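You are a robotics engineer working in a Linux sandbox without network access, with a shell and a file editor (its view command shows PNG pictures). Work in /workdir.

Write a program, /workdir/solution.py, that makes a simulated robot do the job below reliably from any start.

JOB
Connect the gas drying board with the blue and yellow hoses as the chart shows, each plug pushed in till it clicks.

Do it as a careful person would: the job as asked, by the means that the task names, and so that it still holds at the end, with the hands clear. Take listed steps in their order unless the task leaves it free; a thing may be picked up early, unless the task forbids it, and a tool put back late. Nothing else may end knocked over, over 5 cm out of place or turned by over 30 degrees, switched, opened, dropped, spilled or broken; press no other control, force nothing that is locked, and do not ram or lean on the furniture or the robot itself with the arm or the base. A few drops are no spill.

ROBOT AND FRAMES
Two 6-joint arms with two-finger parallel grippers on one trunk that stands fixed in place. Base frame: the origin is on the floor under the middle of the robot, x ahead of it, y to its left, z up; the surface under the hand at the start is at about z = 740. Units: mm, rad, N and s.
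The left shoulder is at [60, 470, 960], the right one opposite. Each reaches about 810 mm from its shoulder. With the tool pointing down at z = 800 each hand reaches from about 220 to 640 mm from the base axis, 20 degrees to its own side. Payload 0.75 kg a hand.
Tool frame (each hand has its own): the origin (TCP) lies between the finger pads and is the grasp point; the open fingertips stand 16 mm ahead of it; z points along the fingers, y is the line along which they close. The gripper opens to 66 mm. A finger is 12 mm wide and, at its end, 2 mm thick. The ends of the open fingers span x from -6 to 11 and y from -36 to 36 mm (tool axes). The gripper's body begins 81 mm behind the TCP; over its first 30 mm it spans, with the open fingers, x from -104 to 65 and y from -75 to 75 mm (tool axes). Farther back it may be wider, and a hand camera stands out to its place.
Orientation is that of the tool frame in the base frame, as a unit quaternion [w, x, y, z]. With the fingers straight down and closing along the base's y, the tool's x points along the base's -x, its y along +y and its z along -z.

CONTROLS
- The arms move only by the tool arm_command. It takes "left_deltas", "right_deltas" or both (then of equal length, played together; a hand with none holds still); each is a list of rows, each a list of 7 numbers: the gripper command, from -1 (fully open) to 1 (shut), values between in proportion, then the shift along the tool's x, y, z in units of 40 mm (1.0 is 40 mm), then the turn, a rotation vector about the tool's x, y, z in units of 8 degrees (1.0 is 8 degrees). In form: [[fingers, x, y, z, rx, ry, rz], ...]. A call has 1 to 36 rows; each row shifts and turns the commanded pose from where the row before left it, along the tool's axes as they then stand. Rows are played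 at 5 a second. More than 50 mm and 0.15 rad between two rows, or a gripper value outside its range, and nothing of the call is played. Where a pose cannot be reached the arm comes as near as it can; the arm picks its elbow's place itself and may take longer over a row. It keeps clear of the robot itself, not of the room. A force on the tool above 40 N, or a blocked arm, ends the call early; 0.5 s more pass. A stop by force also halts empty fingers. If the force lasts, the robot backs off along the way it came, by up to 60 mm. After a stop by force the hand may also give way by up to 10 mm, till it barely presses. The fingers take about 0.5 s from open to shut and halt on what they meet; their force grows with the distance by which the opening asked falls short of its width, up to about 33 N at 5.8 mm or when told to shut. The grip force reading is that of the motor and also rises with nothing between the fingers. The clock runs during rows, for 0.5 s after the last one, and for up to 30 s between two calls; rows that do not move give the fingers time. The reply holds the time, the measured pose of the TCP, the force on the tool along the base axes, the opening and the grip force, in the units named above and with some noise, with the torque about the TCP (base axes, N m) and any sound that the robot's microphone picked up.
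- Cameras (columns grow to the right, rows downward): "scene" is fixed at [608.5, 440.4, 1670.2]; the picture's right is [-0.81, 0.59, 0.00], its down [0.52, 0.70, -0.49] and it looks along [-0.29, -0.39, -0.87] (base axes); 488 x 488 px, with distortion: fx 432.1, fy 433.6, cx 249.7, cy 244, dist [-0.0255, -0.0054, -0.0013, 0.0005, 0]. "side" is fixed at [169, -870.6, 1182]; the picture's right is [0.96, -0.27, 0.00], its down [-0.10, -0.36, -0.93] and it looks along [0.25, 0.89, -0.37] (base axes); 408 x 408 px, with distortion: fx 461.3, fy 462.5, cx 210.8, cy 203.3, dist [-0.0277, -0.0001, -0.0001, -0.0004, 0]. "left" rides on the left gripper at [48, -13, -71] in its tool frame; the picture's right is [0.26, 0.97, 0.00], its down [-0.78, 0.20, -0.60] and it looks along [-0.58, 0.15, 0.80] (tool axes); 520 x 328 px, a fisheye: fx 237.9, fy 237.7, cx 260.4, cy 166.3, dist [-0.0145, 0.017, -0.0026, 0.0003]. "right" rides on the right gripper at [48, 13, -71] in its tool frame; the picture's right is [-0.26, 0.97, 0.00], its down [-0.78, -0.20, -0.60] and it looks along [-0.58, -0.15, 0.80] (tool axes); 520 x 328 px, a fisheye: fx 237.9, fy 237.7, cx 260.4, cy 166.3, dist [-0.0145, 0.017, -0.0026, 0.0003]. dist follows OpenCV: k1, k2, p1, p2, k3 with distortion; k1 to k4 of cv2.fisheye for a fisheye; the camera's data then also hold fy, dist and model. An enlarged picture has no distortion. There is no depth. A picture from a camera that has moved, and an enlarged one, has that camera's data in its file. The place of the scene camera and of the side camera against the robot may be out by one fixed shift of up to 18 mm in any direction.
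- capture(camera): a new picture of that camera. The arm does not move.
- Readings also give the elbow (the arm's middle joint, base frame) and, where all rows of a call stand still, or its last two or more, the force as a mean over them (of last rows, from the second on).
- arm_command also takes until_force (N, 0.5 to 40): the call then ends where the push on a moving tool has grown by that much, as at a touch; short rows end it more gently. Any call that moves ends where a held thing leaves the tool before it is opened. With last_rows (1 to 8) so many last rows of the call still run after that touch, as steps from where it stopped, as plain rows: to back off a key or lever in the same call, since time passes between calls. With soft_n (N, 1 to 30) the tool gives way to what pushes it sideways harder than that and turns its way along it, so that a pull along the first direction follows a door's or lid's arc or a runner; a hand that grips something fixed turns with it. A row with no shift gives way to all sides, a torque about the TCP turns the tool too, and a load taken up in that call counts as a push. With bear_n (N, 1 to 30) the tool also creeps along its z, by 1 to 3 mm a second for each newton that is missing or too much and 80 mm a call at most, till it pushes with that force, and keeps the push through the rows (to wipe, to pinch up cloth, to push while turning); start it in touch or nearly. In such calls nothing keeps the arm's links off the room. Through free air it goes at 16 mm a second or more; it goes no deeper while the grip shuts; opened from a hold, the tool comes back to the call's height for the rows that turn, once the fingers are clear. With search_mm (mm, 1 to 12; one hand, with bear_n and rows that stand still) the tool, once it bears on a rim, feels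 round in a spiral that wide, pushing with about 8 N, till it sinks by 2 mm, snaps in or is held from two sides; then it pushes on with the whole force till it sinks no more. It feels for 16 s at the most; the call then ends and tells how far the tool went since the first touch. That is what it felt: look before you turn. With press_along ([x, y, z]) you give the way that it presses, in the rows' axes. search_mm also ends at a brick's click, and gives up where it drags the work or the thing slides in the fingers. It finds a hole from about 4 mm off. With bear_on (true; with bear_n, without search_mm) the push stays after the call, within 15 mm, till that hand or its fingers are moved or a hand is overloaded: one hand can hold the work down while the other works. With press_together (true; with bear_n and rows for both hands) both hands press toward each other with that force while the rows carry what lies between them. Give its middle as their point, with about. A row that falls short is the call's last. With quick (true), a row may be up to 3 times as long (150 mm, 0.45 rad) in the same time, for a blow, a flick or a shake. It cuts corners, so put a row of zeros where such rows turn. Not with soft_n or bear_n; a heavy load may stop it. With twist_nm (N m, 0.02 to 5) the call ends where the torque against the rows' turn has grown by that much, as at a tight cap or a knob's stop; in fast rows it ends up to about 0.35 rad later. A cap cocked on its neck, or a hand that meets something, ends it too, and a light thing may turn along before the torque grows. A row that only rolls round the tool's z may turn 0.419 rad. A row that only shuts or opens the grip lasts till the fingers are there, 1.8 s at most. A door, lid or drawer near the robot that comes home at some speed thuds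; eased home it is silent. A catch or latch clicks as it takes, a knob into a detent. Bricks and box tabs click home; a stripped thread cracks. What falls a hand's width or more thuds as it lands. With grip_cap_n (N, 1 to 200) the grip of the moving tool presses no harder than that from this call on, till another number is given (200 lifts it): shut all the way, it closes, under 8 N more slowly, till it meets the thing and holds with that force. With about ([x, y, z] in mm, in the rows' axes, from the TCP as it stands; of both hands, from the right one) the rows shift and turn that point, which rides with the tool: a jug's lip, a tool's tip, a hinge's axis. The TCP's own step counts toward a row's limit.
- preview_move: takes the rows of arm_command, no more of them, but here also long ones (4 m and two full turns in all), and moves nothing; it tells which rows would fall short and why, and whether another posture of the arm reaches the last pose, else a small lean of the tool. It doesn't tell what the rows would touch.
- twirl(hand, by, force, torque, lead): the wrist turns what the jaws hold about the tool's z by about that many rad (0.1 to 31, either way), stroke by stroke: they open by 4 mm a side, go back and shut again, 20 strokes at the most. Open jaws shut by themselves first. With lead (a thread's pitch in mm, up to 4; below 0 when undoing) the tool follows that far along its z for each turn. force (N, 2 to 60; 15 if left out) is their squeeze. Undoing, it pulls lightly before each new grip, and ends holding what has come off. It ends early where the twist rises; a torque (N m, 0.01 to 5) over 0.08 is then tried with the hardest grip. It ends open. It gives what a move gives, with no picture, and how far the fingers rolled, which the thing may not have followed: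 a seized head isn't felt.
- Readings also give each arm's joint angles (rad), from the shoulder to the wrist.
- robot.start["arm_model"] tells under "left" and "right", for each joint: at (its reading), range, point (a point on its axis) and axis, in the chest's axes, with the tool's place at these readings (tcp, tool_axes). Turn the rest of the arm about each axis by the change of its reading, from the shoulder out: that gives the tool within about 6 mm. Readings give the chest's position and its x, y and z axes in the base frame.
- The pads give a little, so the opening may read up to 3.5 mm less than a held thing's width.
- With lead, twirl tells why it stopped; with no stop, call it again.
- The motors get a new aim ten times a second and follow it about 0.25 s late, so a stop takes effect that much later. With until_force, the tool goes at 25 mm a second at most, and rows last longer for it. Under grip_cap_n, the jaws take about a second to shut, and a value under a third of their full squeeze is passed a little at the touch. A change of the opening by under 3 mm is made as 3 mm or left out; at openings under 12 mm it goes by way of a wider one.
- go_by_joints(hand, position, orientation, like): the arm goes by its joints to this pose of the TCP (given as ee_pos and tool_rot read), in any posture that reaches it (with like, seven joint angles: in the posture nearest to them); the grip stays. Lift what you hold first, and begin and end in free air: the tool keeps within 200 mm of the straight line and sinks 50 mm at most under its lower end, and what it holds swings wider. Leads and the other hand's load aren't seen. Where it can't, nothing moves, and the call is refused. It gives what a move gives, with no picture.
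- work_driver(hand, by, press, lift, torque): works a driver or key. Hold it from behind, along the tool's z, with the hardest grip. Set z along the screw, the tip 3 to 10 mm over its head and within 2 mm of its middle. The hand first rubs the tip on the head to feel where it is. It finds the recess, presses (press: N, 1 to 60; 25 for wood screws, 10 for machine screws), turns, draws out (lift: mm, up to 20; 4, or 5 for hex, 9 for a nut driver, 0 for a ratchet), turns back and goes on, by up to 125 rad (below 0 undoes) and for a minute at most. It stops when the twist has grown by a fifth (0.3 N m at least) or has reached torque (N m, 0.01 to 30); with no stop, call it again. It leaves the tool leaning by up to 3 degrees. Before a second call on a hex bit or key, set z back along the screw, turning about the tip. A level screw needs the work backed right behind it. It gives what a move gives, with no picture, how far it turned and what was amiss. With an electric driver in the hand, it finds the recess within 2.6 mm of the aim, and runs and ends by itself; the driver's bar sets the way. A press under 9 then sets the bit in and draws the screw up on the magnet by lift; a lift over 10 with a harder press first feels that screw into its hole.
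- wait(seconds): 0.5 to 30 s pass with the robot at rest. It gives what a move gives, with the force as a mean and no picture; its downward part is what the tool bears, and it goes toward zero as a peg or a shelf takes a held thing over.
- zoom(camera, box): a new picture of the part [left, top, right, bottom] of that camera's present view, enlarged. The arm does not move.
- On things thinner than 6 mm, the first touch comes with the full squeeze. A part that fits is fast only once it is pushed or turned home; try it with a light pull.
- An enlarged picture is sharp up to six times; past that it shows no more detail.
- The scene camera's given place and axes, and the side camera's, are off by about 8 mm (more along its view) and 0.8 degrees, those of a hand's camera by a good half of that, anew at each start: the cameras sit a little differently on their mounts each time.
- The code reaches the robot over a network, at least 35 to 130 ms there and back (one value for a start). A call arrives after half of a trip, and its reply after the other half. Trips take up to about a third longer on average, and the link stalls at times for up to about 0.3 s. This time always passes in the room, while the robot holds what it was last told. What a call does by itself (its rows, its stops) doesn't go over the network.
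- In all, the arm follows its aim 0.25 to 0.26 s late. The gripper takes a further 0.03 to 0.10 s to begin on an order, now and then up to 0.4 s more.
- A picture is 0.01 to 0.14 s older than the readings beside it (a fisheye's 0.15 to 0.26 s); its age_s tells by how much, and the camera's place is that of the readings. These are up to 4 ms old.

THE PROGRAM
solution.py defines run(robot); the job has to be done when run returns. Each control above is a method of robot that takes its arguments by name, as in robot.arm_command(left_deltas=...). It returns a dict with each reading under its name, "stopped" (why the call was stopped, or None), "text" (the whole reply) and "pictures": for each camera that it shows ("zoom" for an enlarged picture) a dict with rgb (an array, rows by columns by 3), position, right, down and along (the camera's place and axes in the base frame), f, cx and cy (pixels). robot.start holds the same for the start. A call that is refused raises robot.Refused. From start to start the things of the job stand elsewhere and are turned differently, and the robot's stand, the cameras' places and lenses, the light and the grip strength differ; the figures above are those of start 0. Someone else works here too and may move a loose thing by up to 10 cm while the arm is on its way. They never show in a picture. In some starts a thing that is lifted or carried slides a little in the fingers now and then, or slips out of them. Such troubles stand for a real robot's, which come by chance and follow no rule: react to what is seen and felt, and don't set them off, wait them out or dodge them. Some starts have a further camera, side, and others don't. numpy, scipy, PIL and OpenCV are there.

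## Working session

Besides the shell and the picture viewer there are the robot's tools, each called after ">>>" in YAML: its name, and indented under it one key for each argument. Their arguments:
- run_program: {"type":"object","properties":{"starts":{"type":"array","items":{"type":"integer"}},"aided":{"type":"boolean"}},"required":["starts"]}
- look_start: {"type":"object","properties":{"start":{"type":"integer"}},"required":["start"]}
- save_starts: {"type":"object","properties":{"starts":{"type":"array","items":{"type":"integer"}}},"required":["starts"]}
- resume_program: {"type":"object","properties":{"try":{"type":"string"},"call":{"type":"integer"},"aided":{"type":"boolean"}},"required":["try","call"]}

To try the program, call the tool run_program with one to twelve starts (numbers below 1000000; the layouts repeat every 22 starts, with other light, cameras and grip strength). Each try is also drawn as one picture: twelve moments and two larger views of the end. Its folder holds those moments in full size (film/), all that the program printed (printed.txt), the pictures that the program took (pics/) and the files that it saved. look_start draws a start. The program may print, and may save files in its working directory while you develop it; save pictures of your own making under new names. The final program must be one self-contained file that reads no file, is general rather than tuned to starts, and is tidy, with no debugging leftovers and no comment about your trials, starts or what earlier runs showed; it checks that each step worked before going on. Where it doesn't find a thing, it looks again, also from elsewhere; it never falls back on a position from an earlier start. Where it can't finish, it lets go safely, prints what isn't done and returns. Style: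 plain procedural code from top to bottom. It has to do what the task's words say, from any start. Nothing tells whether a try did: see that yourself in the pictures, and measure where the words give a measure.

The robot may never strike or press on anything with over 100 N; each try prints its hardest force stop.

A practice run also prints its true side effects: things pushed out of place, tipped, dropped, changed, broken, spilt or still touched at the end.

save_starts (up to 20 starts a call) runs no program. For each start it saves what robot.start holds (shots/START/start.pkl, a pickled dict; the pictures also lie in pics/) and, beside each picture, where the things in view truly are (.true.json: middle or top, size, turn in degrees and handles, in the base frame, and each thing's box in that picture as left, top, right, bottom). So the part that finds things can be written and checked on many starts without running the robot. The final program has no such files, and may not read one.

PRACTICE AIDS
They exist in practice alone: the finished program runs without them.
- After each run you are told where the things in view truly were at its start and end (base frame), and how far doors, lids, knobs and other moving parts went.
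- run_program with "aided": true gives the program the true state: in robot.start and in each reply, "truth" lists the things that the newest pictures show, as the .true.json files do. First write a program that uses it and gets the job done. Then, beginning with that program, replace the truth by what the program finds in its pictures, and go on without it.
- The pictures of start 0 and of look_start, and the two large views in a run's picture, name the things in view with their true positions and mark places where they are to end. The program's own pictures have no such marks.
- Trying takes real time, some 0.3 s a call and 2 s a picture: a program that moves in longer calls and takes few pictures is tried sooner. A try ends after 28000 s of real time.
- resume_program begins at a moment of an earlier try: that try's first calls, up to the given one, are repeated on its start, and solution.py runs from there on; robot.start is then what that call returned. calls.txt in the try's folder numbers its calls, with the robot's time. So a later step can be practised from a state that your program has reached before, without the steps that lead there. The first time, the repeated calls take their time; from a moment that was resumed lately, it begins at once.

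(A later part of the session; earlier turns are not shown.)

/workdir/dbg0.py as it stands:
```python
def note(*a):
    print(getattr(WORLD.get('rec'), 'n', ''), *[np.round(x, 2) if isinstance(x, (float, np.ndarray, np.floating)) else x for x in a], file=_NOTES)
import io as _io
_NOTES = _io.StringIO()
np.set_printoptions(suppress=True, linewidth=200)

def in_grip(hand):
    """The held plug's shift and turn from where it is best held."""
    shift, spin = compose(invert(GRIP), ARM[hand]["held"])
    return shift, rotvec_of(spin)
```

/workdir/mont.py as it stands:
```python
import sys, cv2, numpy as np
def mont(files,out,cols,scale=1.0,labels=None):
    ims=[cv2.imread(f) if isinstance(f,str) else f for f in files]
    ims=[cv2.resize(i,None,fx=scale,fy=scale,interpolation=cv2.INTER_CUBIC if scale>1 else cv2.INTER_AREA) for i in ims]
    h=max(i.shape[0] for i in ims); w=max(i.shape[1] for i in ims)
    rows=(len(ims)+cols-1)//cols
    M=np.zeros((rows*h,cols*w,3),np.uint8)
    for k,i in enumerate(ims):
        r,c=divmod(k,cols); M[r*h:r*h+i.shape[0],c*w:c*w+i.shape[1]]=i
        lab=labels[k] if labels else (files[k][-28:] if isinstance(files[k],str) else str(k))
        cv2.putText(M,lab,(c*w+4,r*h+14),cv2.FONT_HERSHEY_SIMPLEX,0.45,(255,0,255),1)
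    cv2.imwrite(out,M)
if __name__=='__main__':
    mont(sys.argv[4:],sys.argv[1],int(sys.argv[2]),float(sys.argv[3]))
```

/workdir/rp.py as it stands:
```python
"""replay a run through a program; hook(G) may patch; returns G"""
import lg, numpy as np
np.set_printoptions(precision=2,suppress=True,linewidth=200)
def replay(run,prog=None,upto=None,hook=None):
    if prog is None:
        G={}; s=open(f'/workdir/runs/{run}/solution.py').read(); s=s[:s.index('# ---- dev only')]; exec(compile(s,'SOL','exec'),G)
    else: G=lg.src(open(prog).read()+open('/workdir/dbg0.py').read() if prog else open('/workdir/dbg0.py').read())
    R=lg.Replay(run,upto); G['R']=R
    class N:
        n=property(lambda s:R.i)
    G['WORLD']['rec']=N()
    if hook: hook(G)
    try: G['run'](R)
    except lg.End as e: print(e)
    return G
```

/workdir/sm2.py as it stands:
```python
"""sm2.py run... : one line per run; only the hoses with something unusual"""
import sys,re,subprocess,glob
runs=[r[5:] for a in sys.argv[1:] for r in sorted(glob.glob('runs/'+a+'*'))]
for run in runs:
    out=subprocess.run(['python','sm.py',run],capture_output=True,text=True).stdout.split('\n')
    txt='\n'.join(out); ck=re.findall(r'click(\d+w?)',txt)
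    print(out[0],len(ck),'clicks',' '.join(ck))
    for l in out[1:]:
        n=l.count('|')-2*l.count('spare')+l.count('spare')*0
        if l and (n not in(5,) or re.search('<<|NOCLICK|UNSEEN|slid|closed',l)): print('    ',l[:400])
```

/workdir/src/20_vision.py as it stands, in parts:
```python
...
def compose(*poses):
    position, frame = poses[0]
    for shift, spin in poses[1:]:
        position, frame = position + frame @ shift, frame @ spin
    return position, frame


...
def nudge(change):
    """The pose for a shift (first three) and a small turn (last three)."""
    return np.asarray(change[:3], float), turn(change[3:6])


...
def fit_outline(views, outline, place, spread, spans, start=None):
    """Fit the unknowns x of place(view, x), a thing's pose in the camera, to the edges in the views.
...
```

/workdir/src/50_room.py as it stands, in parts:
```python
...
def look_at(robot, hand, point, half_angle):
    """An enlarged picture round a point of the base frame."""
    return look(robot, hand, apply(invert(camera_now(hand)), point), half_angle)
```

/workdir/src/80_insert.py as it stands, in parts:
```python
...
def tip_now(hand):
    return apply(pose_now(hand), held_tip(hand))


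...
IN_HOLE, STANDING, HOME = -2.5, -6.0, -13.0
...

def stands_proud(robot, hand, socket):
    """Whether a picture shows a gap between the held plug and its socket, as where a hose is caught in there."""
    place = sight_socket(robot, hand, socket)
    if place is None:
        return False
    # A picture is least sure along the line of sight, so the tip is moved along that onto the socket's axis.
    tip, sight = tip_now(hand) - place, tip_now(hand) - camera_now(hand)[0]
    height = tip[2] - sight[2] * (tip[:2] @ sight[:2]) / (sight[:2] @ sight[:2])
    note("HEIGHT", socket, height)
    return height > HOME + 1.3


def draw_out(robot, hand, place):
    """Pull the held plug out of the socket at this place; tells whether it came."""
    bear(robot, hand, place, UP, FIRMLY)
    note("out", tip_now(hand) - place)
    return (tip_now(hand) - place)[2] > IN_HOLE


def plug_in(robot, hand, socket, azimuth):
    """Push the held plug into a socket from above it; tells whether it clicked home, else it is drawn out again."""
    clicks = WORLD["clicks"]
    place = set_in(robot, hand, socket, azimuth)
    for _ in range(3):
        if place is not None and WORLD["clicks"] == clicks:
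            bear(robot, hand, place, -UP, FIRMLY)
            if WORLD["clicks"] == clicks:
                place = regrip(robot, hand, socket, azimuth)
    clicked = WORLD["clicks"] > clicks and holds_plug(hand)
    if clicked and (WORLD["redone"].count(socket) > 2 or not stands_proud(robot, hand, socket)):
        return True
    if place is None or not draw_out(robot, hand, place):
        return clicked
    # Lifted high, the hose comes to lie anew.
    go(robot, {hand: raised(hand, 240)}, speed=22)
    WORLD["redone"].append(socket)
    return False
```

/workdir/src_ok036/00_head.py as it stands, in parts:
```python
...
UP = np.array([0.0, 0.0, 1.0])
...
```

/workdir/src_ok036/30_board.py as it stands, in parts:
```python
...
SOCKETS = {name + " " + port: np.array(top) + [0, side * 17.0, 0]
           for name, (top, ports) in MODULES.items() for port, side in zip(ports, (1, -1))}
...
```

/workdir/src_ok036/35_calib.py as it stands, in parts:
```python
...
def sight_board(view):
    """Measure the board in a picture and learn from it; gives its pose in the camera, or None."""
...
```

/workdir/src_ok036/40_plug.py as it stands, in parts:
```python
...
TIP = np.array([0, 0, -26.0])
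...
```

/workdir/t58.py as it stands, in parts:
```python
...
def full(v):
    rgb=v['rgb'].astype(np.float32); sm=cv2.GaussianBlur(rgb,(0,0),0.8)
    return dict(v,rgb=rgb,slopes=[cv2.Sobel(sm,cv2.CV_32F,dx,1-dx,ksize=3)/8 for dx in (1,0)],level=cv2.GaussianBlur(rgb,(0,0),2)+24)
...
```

View /workdir/v/a.png

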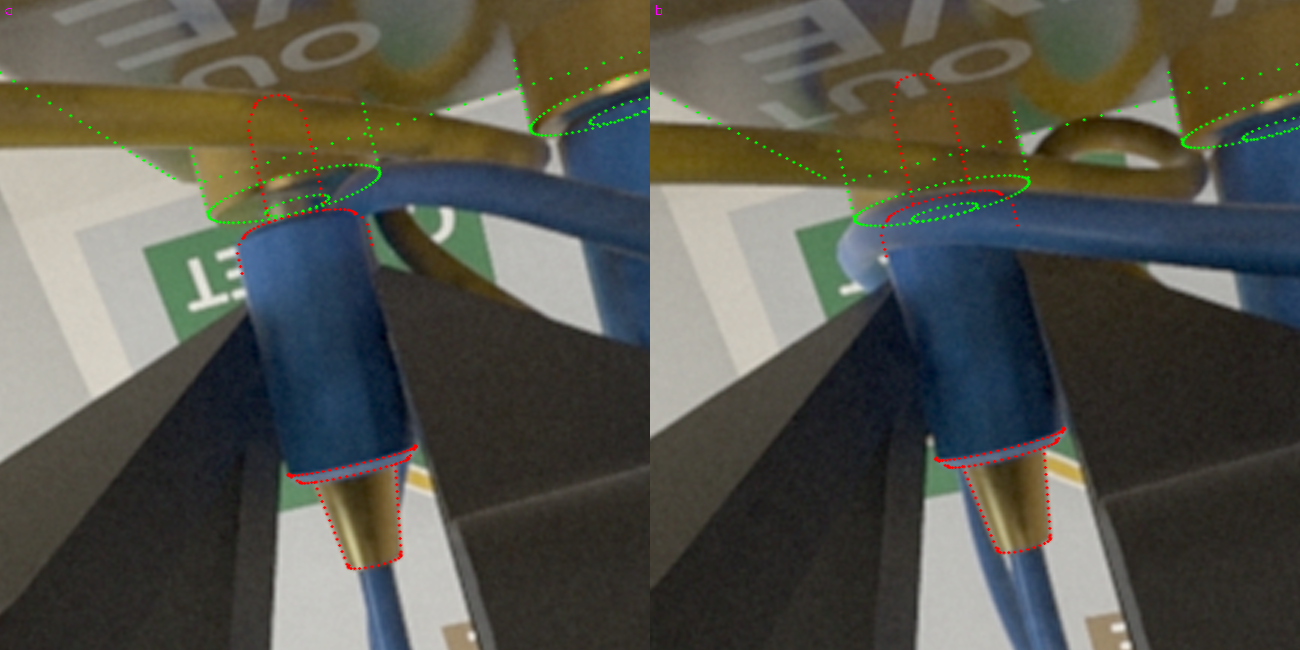

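```bash
cd /workdir; python - <<'EOF'
s=open('src/80_insert.py').read()
a=s.index('def stands_proud'); b=s.index('def draw_out')
s=s[:a]+'''def stands_proud(robot, hand, socket):
    """Whether a picture shows a gap between the held plug and its socket, as where a hose is caught in there."""
    view = look_at(robot, hand, tip_now(hand), 0.6)
    board = sight_board(view)
    if board is None:
        return False

    def seated(_, x):
        return compose(board, (SOCKETS[socket], np.eye(3)), nudge(np.r_[x, 0]), (HOME * UP - TIP, np.eye(3)))

    fits = [fit_outline([view], held_outline, seated, np.array([1, 1, 3, 0.05, 0.05]), (5, 4, 3, 2, 2),
                        [0, 0, gap, 0, 0]) for gap in range(5)]
    x, _, share = max(fits, key=lambda fit: fit[2])
    note("HEIGHT", socket, x[2], share)
    return share > 0.38 and x[2] > 1.8


'''+s[b:]
s=s.replace('WORLD["redone"].count(socket) > 2','WORLD["redone"].count(socket) > 1')
open('src/80_insert.py','w').write(s)
EOF
cat > t62.py <<'EOF'
from t58 import *
out=[]
for d in D:
    if d['board'] is None: continue
    view=full(d['view']); board=d['board']; socket=d['socket']
    def seated(_, x): return compose(board, (SOCKETS[socket], np.eye(3)), nudge(np.r_[x, 0]), (HOME * UP - TIP, np.eye(3)))
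    fits = [fit_outline([view], held_outline, seated, np.array([1, 1, 3, 0.05, 0.05]), (5, 4, 3, 2, 2),[0, 0, gap, 0, 0]) for gap in range(5)]
    x, _, share = max(fits, key=lambda fit: fit[2]); out.append((x[2],share))
out=np.array(out); print(len(out)); print(out[np.argsort(-out[:,0])[:10]].T)
EOF
python t62.py; python sm2.py 038_start113 | sed 's/ slid@[0-9]*([^)]*)//g' | cut -c1-900
```

```text
187
[[1.36 1.29 1.25 1.24 1.16 1.14 1.09 1.08 1.01 0.99]
 [0.58 0.51 0.62 0.59 0.64 0.54 0.62 0.6  0.63 0.61]]
## 038_start113  19 clicks 18w 18w 18w 22 18w 18w 18w 18w 18w 18w 18w 18w 25w 22w 18w 18w 18w 18w 22w
     30 SILICA OUT SIEVE IN:  |30 |44l |58lr |64lr click18w |81l click18w |100
     171 AIR B CARBON IN:  |171 <<183blockblocked>> |183 UNSEEN@202 |202l |210l |218l |226l |234l |242l |250l |264lr <<265STOPPat 40 N>> |267lr <<268STOPPat 40 N>> |270lr <<271STOPPat 40 N>> |273lr noboard@276 noboard@278 NOCLICK noboard@296 noboard@299 UNSEEN@303 NOCLICK noboard@319 UNSEEN@319 |319lr
     695 AIR A METER IN:  |695 |711l |724lr click18w |746l click18w |768 <<781 seen CARBON OUT [0. 0. 0. 0. 0.]>>
     781 CARBON OUT OUTLET CELL:  |781 out8.43 |793r |805lr click25w out56.94 |829lr click22w |849r click18w out6.45 |870r click18w out9.66 |890r click18w |908
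```

```bash
cd /workdir; awk -F'[: ]' '$2>=168 && $2<=345' runs/038_start113/notes.txt | cut -c1-170 | grep -v " seat \| bear \| wiggle " | head -120; cat pics.py
```

```text
"""pics.py out cols scale run:call run:call ... (call numbers)"""
import sys,lg,cv2,numpy as np
from mont import mont
ims=[];lab=[];C={}
for a in sys.argv[4:]:
    run,calls=a.split(':')
    L=C.setdefault(run,None) or lg.load(run); C[run]=L
    for c in calls.split(','):
        c=int(c)
        while not (isinstance(L[c][2],dict) and L[c][2]['pictures']): c+=1
        rgb=list(lg.dec(L[c][2])['pictures'].values())[0]['rgb']
        ims.append((255*(rgb[:,:,::-1]/255.)**0.75).astype(np.uint8)); lab.append(f'{run[4:]}:{c}')
mont(ims,sys.argv[1],int(sys.argv[2]),float(sys.argv[3]),lab)
```

```bash
cd /workdir; cat src/50_room.py src/60_survey.py src/85_fallen.py
```

```text
# ---------------------------------------------------------------- keeping clear

# Balls (x, y, z, radius) that fill the gripper, in tool axes.
GRIPPER = np.array([
    (0, 0, -28, 20), (0, -16, -52, 26), (0, 16, -52, 26),
    (0, -58, -84, 22), (0, -22, -84, 24), (0, 22, -84, 24), (0, 58, -84, 22),
    (54, -13, -84, 15), (54, 13, -84, 15), (-50, 0, -105, 24), (-90, 0, -108, 30),
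    (0, 0, -125, 40), (0, 0, -165, 38)], float)
# The robot's own stand takes up the room behind this x and under this z.
STAND = np.array([130.0, 900.0])


def arm_balls(hand, q):
    """Centres and radii of balls that fill the gripper and the forearm."""
    elbow, wrist, _, frame = chain(hand, q)
    gripper = wrist + (GRIPPER[:, :3] + [0, 0, ARM[hand]["tool"]]) @ frame.T
    return np.r_[gripper, np.linspace(wrist, elbow, 6)], np.r_[GRIPPER[:, 3], np.full(6, 36.0)]


def obstacles():
    """Low and high corners, in board axes, of the modules, the plugs that are in, and the chart."""
    boxes = [module_block(name) * [[1, 1, 0], [1, 1, 1]] for name in MODULES]
    boxes += [SOCKETS[name] + [[-8, -8, -10], [8, 8, 42 if name in WORLD["plugged"] else 0]] for name in SOCKETS]
    return np.array(boxes + [[[170 + 0.3 * z, -150, z], [400, 150, z + 115]] for z in (0, 115, 230)])


def room_round(points):
    """Each point's distance from the robot's stand, the table and the things on it."""
    local, boxes = apply(invert(WORLD["board"]), points)[:, None], obstacles()
    gaps = np.linalg.norm(np.maximum(np.maximum(boxes[:, 0] - local, local - boxes[:, 1]), 0), axis=-1)
    stand = np.linalg.norm(np.maximum(points[:, ::2] - STAND, 0), axis=1)
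    return np.min([gaps.min(axis=1), stand, points[:, 2] - TABLE_Z], axis=0)


def room_left(hand, q):
    """The least room round the gripper's body and the forearm."""
    centres, radii = arm_balls(hand, q)
    return np.min(room_round(centres) - radii)


def posture(hand, position, frame):
    """Joint angles for a pose that keeps the arm well away from its singular postures, or None."""
    q = inverse(hand, np.asarray(position, float), frame)
    if q is None or q[4] < 0.3 or q[2] - ARM[hand]["crank"] < 0.45 or abs(q[3]) > 2.3:
        return None
    return q


def parked(hand):
    return inverse(hand, np.array([340.0, SIDE[hand] * 380, 1050]), tool_frame(0, 0))


def reach(hand, position, frame):
    """Joint angles at or near a pose on the way, drawn in and pointed down as far as need be."""
    inward, downward = unit((ARM[hand]["shoulder"] - position) * [1, 1, 0]), np.cross(frame[:, 2], -UP)
    changes = itertools.product(range(-100, 300, 10), np.linspace(0, 1, 11))
    for pull, dip in sorted(changes, key=lambda change: abs(change[0]) + 150 * change[1]):
        q = posture(hand, position + pull * inward, turn(dip * downward) @ frame)
        if q is not None:
            return q
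    return angles_now(hand)


def raised(hand, height):
    """Joint angles with the hand straight over where it is, at least this high above the table."""
    position, frame = pose_now(hand)
    return reach(hand, np.r_[position[:2], max(position[2], TABLE_Z + height)], frame)


def park(robot, hand):
    """Take a hand up and out to its own side."""
    if np.abs(angles_now(hand) - parked(hand)).max() > 0.1:
        go(robot, {hand: raised(hand, 250)}, {hand: parked(hand)})
        if np.abs(ARM[hand]["command"] - ARM[hand]["read"]).max() > 0.06:
            note("adrift", hand, ARM[hand]["command"] - ARM[hand]["read"])
            reset_command(robot, hand, ARM[hand]["command"])


def come_down_to(robot, hand, position, frame):
    """Take a hand over what stands on the table, and down to a pose; tells whether it got there."""
    over = reach(hand, np.r_[position[:2], TABLE_Z + 250], frame)
    return follow(robot, hand, [raised(hand, 250), over, reach(hand, position, frame)], 25)


def aimed(hand, target, frame, distance):
    """Joint angles at which the camera sees the target from this distance, just ahead of the fingertips."""
    sight = ARM[hand]["mount"][0] + distance * np.array([-0.19, SIDE[hand] * 0.05, 0.98])
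    return posture(hand, target - frame @ sight, frame)


def look_at(robot, hand, point, half_angle):
    """An enlarged picture round a point of the base frame."""
    return look(robot, hand, apply(invert(camera_now(hand)), point), half_angle)


# ---------------------------------------------------------------- the survey


def find_board(robot):
    """Look for the board from above, from one place after another."""
    for hand, x, y in (("left", 370, 70), ("left", 310, 30), ("right", 340, -90), ("left", 430, 150)):
        above = inverse(hand, np.array([x, y, 1060.0]), tool_frame(0, 0))
        park(robot, OTHER[hand])
        go(robot, {hand: above})
        view = look(robot, hand)
        seat_camera(view)
        for guess in board_guesses(view):
            WORLD["board"], WORLD["place"] = guess, np.r_[guess[0][:2], azimuth_of(guess[1][:, 0])]
            if sight_board(view) is not None:
                return True
    return False


def calibrate_arm(robot, hand):
    """Look at the board from several sides; tells whether it was seen often enough."""
    side, seen = SIDE[hand], 0
    park(robot, OTHER[hand])
    for azimuth, tilt, roll, distance in ((30, 20, 0, 350), (75, 15, 0, 300), (50, 40, 25, 260), (15, 45, 0, 270),
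                                          (-15, 25, 0, 280), (-60, -15, 0, 300), (45, 25, -25, 300), (60, 30, 0, 350)):
        frame = tool_frame(-side * azimuth * DEG, tilt * DEG) @ about_z(side * roll * DEG)
        options = [aimed(hand, apply(WORLD["board"], np.array([30.0, side * y, 70])), frame, distance)
                   for y in (30, 80, 130, 180)]
        options = [q for q in options if q is not None and room_left(hand, q) > 40]
        if options and seen < 6:
            go(robot, {hand: options[0]})
            view = look(robot, hand)
            seat_camera(view)
            seen += sight_board(view) is not None
    return seen >= 3


def survey(robot):
    """Find the board afresh and calibrate both arms on it; tells whether that worked."""
    WORLD["sightings"] = []
    for hand in HANDS:
        set_opening(hand, FULL_OPENING)
    if find_board(robot) and all(calibrate_arm(robot, hand) for hand in HANDS):
        return True
    print("The board was not found.")
    return False


def look_over_board(robot):
    """Pictures of the board from the front and from above, each with the board's pose in its camera."""
    sights = []
    for hand in HANDS:
        side = SIDE[hand]
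        park(robot, OTHER[hand])
        set_opening(hand, FULL_OPENING)
        for slant, tilt, across in ((10, 40, 80), (45, 35, 40), (20, 15, 30)):
            target = apply(WORLD["board"], np.array([40.0, side * across, 90]))
            q = aimed(hand, target, tool_frame(WORLD["place"][2] - side * slant * DEG, tilt * DEG), 300)
            if q is not None and go(robot, {hand: q}):
                view = look_at(robot, hand, target, 0.6)
                sights.append((view, sight_board(view) or compose(invert(camera_of(view)), WORLD["board"])))
        park(robot, hand)
    return sights


def off_the_board(point):
    x, y, _ = apply(invert(WORLD["board"]), point)
    return x < -55 or abs(y) > (180 if x < 130 else 150)


def look_over_hoses(robot, hand, colour, ahead, aside):
    """The plugs of this colour that lie round a place on this hand's side of the board."""
    side = SIDE[hand]
    middle = WORLD["board"][0] + [ahead, side * aside, 0]
    options = [aimed(hand, middle - [back, 0, 0], tool_frame(side * 90 * DEG, -10 * DEG), 330)
               for back in (0, 40, -40, 80, 120, 160)]
    options = [q for q in options if q is not None]
    if not options:
        return []
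    go(robot, {hand: raised(hand, 200)})
    set_opening(hand, FULL_OPENING)
    go(robot, {hand: options[0]})
    plugs = plugs_on_table(look_at(robot, hand, middle, 0.72), colour, middle, (290, 170))
    note("plugs", hand, colour, *[np.r_[plug[0][:2], azimuth_of(plug[1][:, 2]) / DEG] for plug in plugs])
    return [plug for plug in plugs if off_the_board(plug[0])]


# ---------------------------------------------------------------- hoses that have fallen

# Where a plug that is only to be moved lies between the fingers, and points on their backs when they are half open.
PINCH = np.array([3.0, 0, 10])
FINGER_BACKS = np.array([(3 + across * (5 + 0.28 * back), side * (14 + 0.45 * back), 16 - back)
                         for back in range(0, 50, 8) for across in (-1, 0, 1) for side in (1, -1)])


def pinches(plug, lean):
    """Ways to take a plug from above however it lies, as (cost, hand, its pose in the tool), best with this lean."""
    ways = []
    for azimuth, tilt, flip, along in itertools.product(np.arange(0, 360, 30) * DEG, np.arange(0, 46, 15) * DEG,
                                                        (1, -1), (0, -4, 4, -8, 8)):
        frame = frame_along(tool_frame(azimuth, tilt)[:, 2], flip * plug[1][:, 2])
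        position = plug[0] + along * plug[1][:, 2] - frame @ PINCH
        room = room_round(apply((position, frame), FINGER_BACKS) + 7 * UP).min()
        for hand in HANDS if room > 1 else ():
            low, high = posture(hand, position, frame), posture(hand, position - 60 * frame[:, 2], frame)
            if low is not None and high is not None and room_left(hand, low) > 0:
                cost = abs(tilt - lean) + abs(frame[2, 1]) + abs(along) / 20 + 2 * ramp(-room, -7, 0)
                cost += 0.2 * abs(low[5]) - SIDE[hand] * plug[0][1] / 800
                ways.append((cost, hand, compose(invert((position, frame)), plug)))
    return ways


def pinch(robot, hand, plug, held):
    """Take a plug so that it has this pose in the tool; tells whether it is in the fingers."""
    position, frame = compose(plug, invert(held))
    inward = frame[:, 2]
    park(robot, OTHER[hand])
    set_opening(hand, 24)
    if not come_down_to(robot, hand, position - 60 * inward, frame):
        return False
    views = [look_at(robot, hand, plug[0], 0.5)]
    if not line_up(robot, hand, (position - 25 * inward, frame), inward):
        return False
    views.append(look_at(robot, hand, plug[0], 0.5))
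    closer, share = fit_plug(views, plug, (3, 3, 3, 0.1, 0.1), (16, 12, 8, 6, 4, 3, 2))
    note("closer", closer[0] - plug[0], share)
    middle = closer[0] if share > 0.3 else plug[0]
    if steer(robot, hand, held[0], middle - 10 * inward, frame, inward, 1.2) > 3:
        return False
    advance(robot, hand, held[0], inward, (middle - apply(pose_now(hand), held[0])) @ inward)
    note("down", apply(pose_now(hand), held[0]) - middle, ARM[hand]["force"])
    if not close_on_plug(robot, hand, 24):
        return False
    ARM[hand]["held"] = held
    return True


def lay_down(robot, hand):
    """Lay the hose that hangs from this hand on the table beside the board, with the held plug's nose inward."""
    side, (position, frame) = SIDE[hand], pose_now(hand)
    over = np.array([min(position[0], WORLD["board"][0][0] + 40), position[1], TABLE_Z + 400])
    places = [apply(WORLD["board"], np.array([20.0, side * y, z])) for y, z in ((370, 400), (370, 280), (260, 35))]
    azimuth = WORLD["place"][2] + side * np.copysign(np.pi / 2, -ARM[hand]["held"][1][0, 2])
    lowering = [reach(hand, place, tool_frame(azimuth, 0)) for place in places]
    follow(robot, hand, [raised(hand, 220), reach(hand, over, frame), *lowering])
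    grip(robot, hand, 27)
    park(robot, hand)


def move_hose(robot, plugs, lean):
    """Take the easiest of these plugs and lay its hose beside the board; tells whether it was taken."""
    choices = [(cost + misses_at(plug) / 2, hand, plug, held)
               for plug in plugs for cost, hand, held in pinches(plug, lean)]
    if not choices:
        return False
    _, hand, plug, held = min(choices, key=lambda choice: choice[0])
    note("pinch", hand, plug[0], _, plug[1] @ held[1][2], plug[1] @ held[1][1])
    if not pinch(robot, hand, plug, held):
        WORLD["missed"].append(plug[0])
        draw_back(robot, hand)
        return False
    lay_down(robot, hand)
    return True


def clear_board(robot, colour):
    """Take a hose of this colour that has fallen on the board off it; tells whether one was taken."""
    for lean in np.array([0, 30, 45]) * DEG:
        plugs = fallen_plugs([view for view, _ in look_over_board(robot)], colour)
        if not plugs:
            break
        if move_hose(robot, plugs, lean):
            return True
    return False
```

```bash
cd /workdir; head -3 runs/038_start113/notes.txt | cut -c1-100; python - <<'EOF'
import re
for l in open('/workdir/runs/038_start113/notes.txt'):
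    m=re.match(r'\s*(?:(\d+):)?(\d+) (.*)',l)
    if m and 168<=int(m[2])<=345 and not re.match('seat|bear|wiggle',m[3]): print(m[2],m[3][:130])
EOF
python pics.py v/a.png 4 0.62 038_start113:174,177,179,186,190,201,206,214,254,262,276,296
```

```text
5 seat left [ 5.57  0.58 -0.45 -0.    0.   -0.01] 0.96
7 seat left [ 5.5   0.65 -0.52 -0.    0.   -0.01] 0.95
9 seat left [ 5.64  0.65 -0.49 -0.    0.   -0.01] 0.93
170 ----- [] []
171 ===== yellow ['AIR B', 'CARBON IN']
171 ----- ['AIR B', 'CARBON IN'] []
174 plugs left yellow [503.83 259.04  82.38] [486.45 262.35  91.58]
183 blocked [-10.    5.4  21.1]
183 ----- ['AIR B', 'CARBON IN'] []
186 plugs left yellow [498.74 260.74  84.72] [482.91 262.59  95.07]
191 fresh start [-2.47  2.3  -3.78] 1.61
199 down [ 2.79 -1.48  9.45] [-13.97   8.45  29.49]
200 closed left 11.9
202 held left 0.18 0.01 [0. 0. 0.] [0. 0. 0.]
202 ----- ['AIR B', 'CARBON IN'] ['left']
206 hanging 1 0 0.34 [510.3  -42.55 888.53] [-0.2  -0.12  0.97]
208 hanging 1 0 0.39 [497.28 -38.06 891.96] [-0.02 -0.02  1.  ]
210 ----- ['AIR B', 'CARBON IN'] ['left']
214 hanging 1 0 0.39 [512.96 -40.8  886.44] [-0.58 -0.13  0.8 ]
216 hanging 1 0 0.4 [513.62 -34.57 882.78] [-0.05 -0.02  1.  ]
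218 ----- ['AIR B', 'CARBON IN'] ['left']
222 hanging 1 0 0.36 [500.92 -45.55 884.97] [0.54 0.12 0.84]
224 hanging 1 0 0.34 [500.24 -37.27 890.01] [-0.03  0.01  1.  ]
226 ----- ['AIR B', 'CARBON IN'] ['left']
230 hanging 1 0 0.35 [476.69 -41.37 898.1 ] [ 0.14 -0.05  0.99]
232 hanging 1 0 0.4 [503.25 -32.51 886.45] [ 0.07 -0.    1.  ]
234 hanging 1 0 0.43 [460.63 -59.16 901.82] [-0.15 -0.05  0.99]
234 ----- ['AIR B', 'CARBON IN'] ['left']
238 hanging 1 0 0.29 [520.69 -41.11 895.08] [-0.88 -0.16  0.46]
240 hanging 1 0 0.41 [513.67 -34.73 883.9 ] [-0.15 -0.02  0.99]
242 ----- ['AIR B', 'CARBON IN'] ['left']
246 hanging 1 0 0.45 [501.5  -43.5  888.68] [0.34 0.05 0.94]
248 hanging 1 0 0.41 [512.   -37.75 881.95] [-0.03 -0.01  1.  ]
250 ----- ['AIR B', 'CARBON IN'] ['left']
254 hanging 1 0 0.41 [527.88 -38.41 874.5 ] [-0.01 -0.    1.  ]
256 hanging 1 0 0.63 [535.1  -34.33 868.98] [ 0.04 -0.02  1.  ]
258 hanging 1 0 0.64 [559.87 -36.62 857.19] [ 0.03 -0.    1.  ]
260 hanging 2 0 0.7 [560.19 -36.59 856.83] [ 0.04 -0.    1.  ]
263 closed right 12.4
264 held right 0.54 0.05 [-4.88 -0.53  1.67] [0.01 0.02 0.  ]
264 ----- ['AIR B', 'CARBON IN'] ['left', 'right']
265 STOPPED stopped in row 5 (right hand): the force on the tool passed its limit at 40 N (the readings are from after the stop); the 
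267 ----- ['AIR B', 'CARBON IN'] ['left', 'right']
268 STOPPED stopped in row 5 (right hand): the force on the tool passed its limit at 40 N (the readings are from after the stop); the 
270 ----- ['AIR B', 'CARBON IN'] ['left', 'right']
271 STOPPED stopped in row 6 (right hand): the force on the tool passed its limit at 40 N (the readings are from after the stop); the 
273 ----- ['AIR B', 'CARBON IN'] ['left', 'right']
276 socket CARBON IN False
276 held right 0.7 0.07 [-5.89 -0.88  0.16] [-0.01  0.33  0.  ]
276 tip [ 9.11  2.63 14.65]
277 steer 2.96 [2.73 1.14 4.51]
278 socket CARBON IN False
278 held right 0.68 0.66 [-5.9  -0.93  0.14] [-0.01  0.33  0.  ]
278 tip [2.7  1.26 4.5 ]
279 steer 1.02 [ 0.24 -0.99 -0.45]
280 sunk [-0.05 -0.58 -6.13] [1.66 2.18 3.61]
296 socket CARBON IN False
296 held right 0.65 0.1 [-5.02 -1.3   4.48] [-0.01  0.89  0.  ]
296 tip [ 6.25  6.89 -6.35]
299 socket CARBON IN False
302 closed right 12.5
303 held right 0.3 0.04 [0. 0. 0.] [0. 0. 0.]
319 socket CARBON IN False
319 held right 0.32 0.09 [0. 0. 0.] [0. 0. 0.]
319 ----- ['AIR B', 'CARBON IN'] ['left', 'right']
322 socket CARBON IN False
322 held right 0.23 0.07 [0. 0. 0.] [0. 0. 0.]
324 ----- ['AIR B', 'CARBON IN'] ['left']
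332 ----- ['AIR B', 'CARBON IN'] ['left']
340 ----- ['AIR B', 'CARBON IN'] ['left']
```

View /workdir/v/a.png

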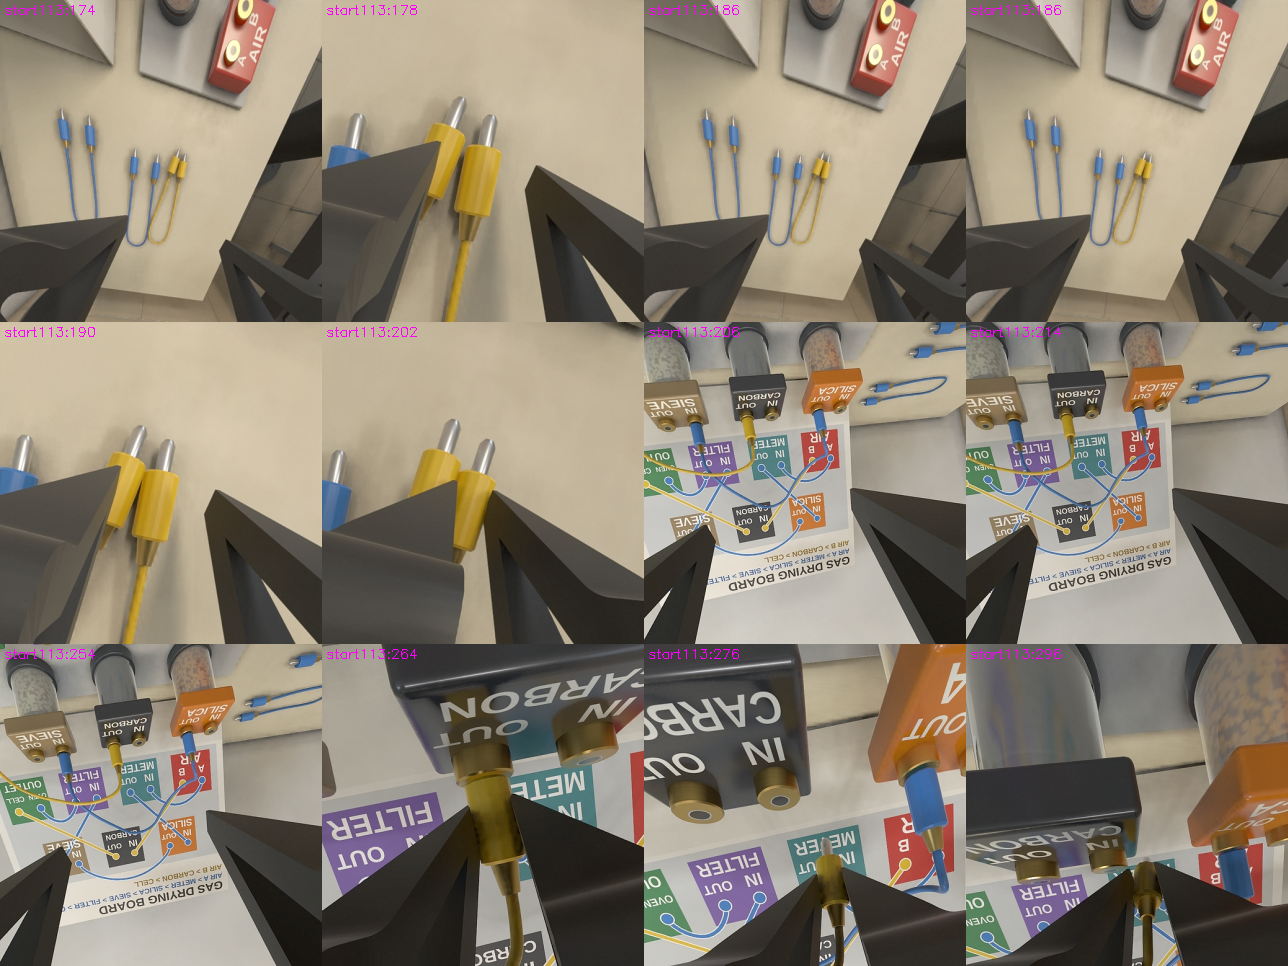

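```bash
cd /workdir; python - <<'EOF'
import re,glob,numpy as np
zs=[];fails=[];gaps=[]
for f in sorted(glob.glob('runs/03[4-8]_*/notes.txt')):
    if '037' in f: continue
    L=open(f).read().split('\n'); last=None; n=0
    for l in L:
        m=re.match(r'\s*(?:(\d+):)?(\d+) (.*)',l)
        if not m: continue
        t=m[3]
        if t.startswith('hanging'):
            v=t.replace('[',' ').replace(']',' ').split()
            if float(v[3])>.45: zs.append((float(v[6]),f[5:17],int(m[2])))
        if t.startswith('-----'):
            one=t.count("'")==6 and t.split('] [')[0].count("'")==4
            if one: n+=1
            else:
                if n>1: fails.append((n-1,f[5:17],int(m[2])))
                n=0
        if t.startswith('plugs'):
            P=np.array([[float(x) for x in g.split()] for g in re.findall(r'\[([^\]]*)\]',t)])
            if len(P)>1:
                d=np.linalg.norm(P[:,None,:2]-P[None,:,:2],axis=-1)+1e3*np.eye(len(P)); gaps.append((round(d.min(),1),f[5:17],int(m[2])))
print(sorted(zs)[:12],np.percentile([z[0] for z in zs],[1,5,50,95]),len(zs)); print(fails); print(sorted(gaps)[:25],np.percentile([g[0] for g in gaps],[1,5,25,50]),len(gaps))
EOF
cat > t63.py <<'EOF'
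import rp,numpy as np
def hook(G):
    G['note']=lambda *a:None
    tg=G['table_grasps']
    def f(h,p):
        r=tg(h,p)
        if G['R'].i>170: print(G['R'].i,p[0],round(G['azimuth_of'](p[1][:,2])/G['DEG']),np.array(r[0])/G['DEG'] if r else None)
        return r
    G['table_grasps']=f
rp.replay('038_start113',upto=203,hook=hook)
EOF
python t63.py; python pics.py v/a.png 4 0.62 038_start113:33,37,41,44,103,178,181,193
```

```text
[(856.83, '038_start113', 260), (857.19, '038_start113', 258), (868.98, '038_start113', 256), (956.2, '038_start113', 797), (957.66, '038_start113', 801), (957.79, '038_start113', 799), (964.43, '035_start15/', 475), (964.87, '038_start115', 161), (965.0, '038_start117', 575), (965.31, '038_start117', 573), (965.72, '038_start115', 165), (965.77, '036_start105', 515)] [964.8752 967.264  972.5    980.322 ] 705
[(6, '038_start113', 264), (15, '038_start113', 485)]
[(np.float64(15.9), '038_start113', 186), (np.float64(17.7), '038_start113', 174), (np.float64(19.2), '038_start113', 912), (np.float64(20.0), '034_start73/', 462), (np.float64(20.1), '038_start114', 468), (np.float64(20.3), '034_start73/', 402), (np.float64(22.3), '036_start104', 156), (np.float64(23.1), '038_start117', 278), (np.float64(24.1), '034_start73/', 156), (np.float64(24.7), '036_start104', 93), (np.float64(25.7), '038_start117', 557), (np.float64(26.3), '038_start117', 625), (np.float64(26.6), '038_start114', 324), (np.float64(26.9), '038_start116', 34), (np.float64(28.4), '036_start106', 301), (np.float64(29.0), '035_start15/', 311), (np.float64(29.0), '035_start15/', 369), (np.float64(29.0), '036_start104', 285), (np.float64(30.0), '036_start104', 347), (np.float64(30.0), '038_start118', 431), (np.float64(31.4), '035_start15/', 459), (np.float64(31.6), '034_start68/',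 164), (np.float64(32.1), '035_start47/', 341), (np.float64(32.1), '036_start107', 34), (np.float64(32.2), '035_start47/', 283)] [19.456 26.48  39.6   40.1  ] 233
174 [503.83 259.04 746.86] 82 [0. 0. 0.]
174 [486.45 262.35 746.9 ] 92 [0. 0. 0.]
174 [486.45 262.35 746.9 ] 92 [0. 0. 0.]
176 [486.71 262.35 748.25] 92 [0. 0. 0.]
186 [498.74 260.74 746.8 ] 85 [0. 0. 0.]
186 [482.91 262.59 746.97] 95 [0. 0. 0.]
186 [482.91 262.59 746.97] 95 [0. 0. 0.]
188 [482.73 261.33 747.93] 93 [0. 0. 0.]
end of log
```

View /workdir/v/a.png

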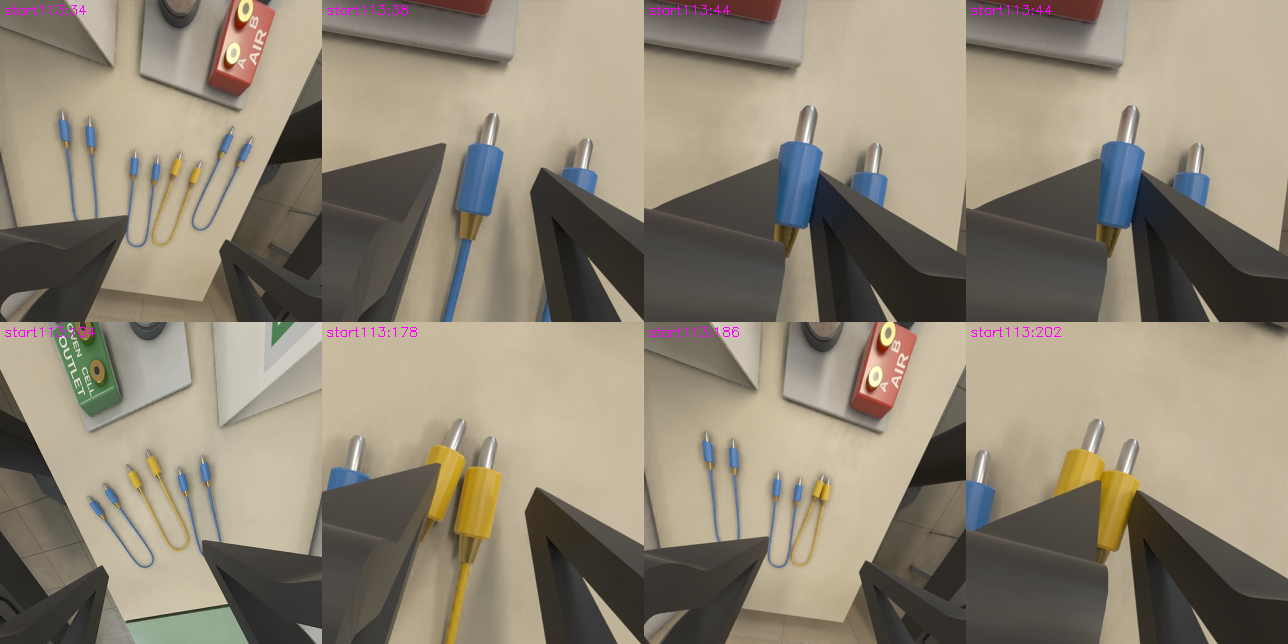

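```bash
cd /workdir; python - <<'EOF'
import re,glob,numpy as np
for f in sorted(glob.glob('runs/03[4-8]_*/notes.txt')):
    if '037' in f: continue
    s=''.join('.' if m=='True' else 'X' for m in re.findall(r' socket \w+ \w+ (True|False)',open(f).read()))
    if 'X' in s: print(f[5:17],s)
sh=[];dn=[]
for f in sorted(glob.glob('runs/03[4-8]_*/notes.txt')):
    L=open(f).read().split('\n')
    for i,l in enumerate(L):
        if ' down [' in l:
            v=[float(x) for x in l.split('down')[1].replace('[',' ').replace(']',' ').split()]; dn.append(v[2])
            if i+2<len(L) and ' held ' in L[i+2]: v=L[i+2].split(); sh.append(max(float(v[3]),float(v[4])))
print(np.round(sorted(sh)[:8],2),len(sh),np.round(sorted(dn)[-8:],1))
EOF
```

```text
036_start108 ................................X........
038_start113 ..............XXXXXX..............................................
038_start117 .....X..X.....X..................................................
038_start121 ................................X............
038_start130 ...........X..............................
[0.18 0.37 0.4  0.46 0.48 0.48 0.49 0.6 ] 237 [5.5 5.5 5.7 6.2 7.9 9.3 9.4 9.4]
```

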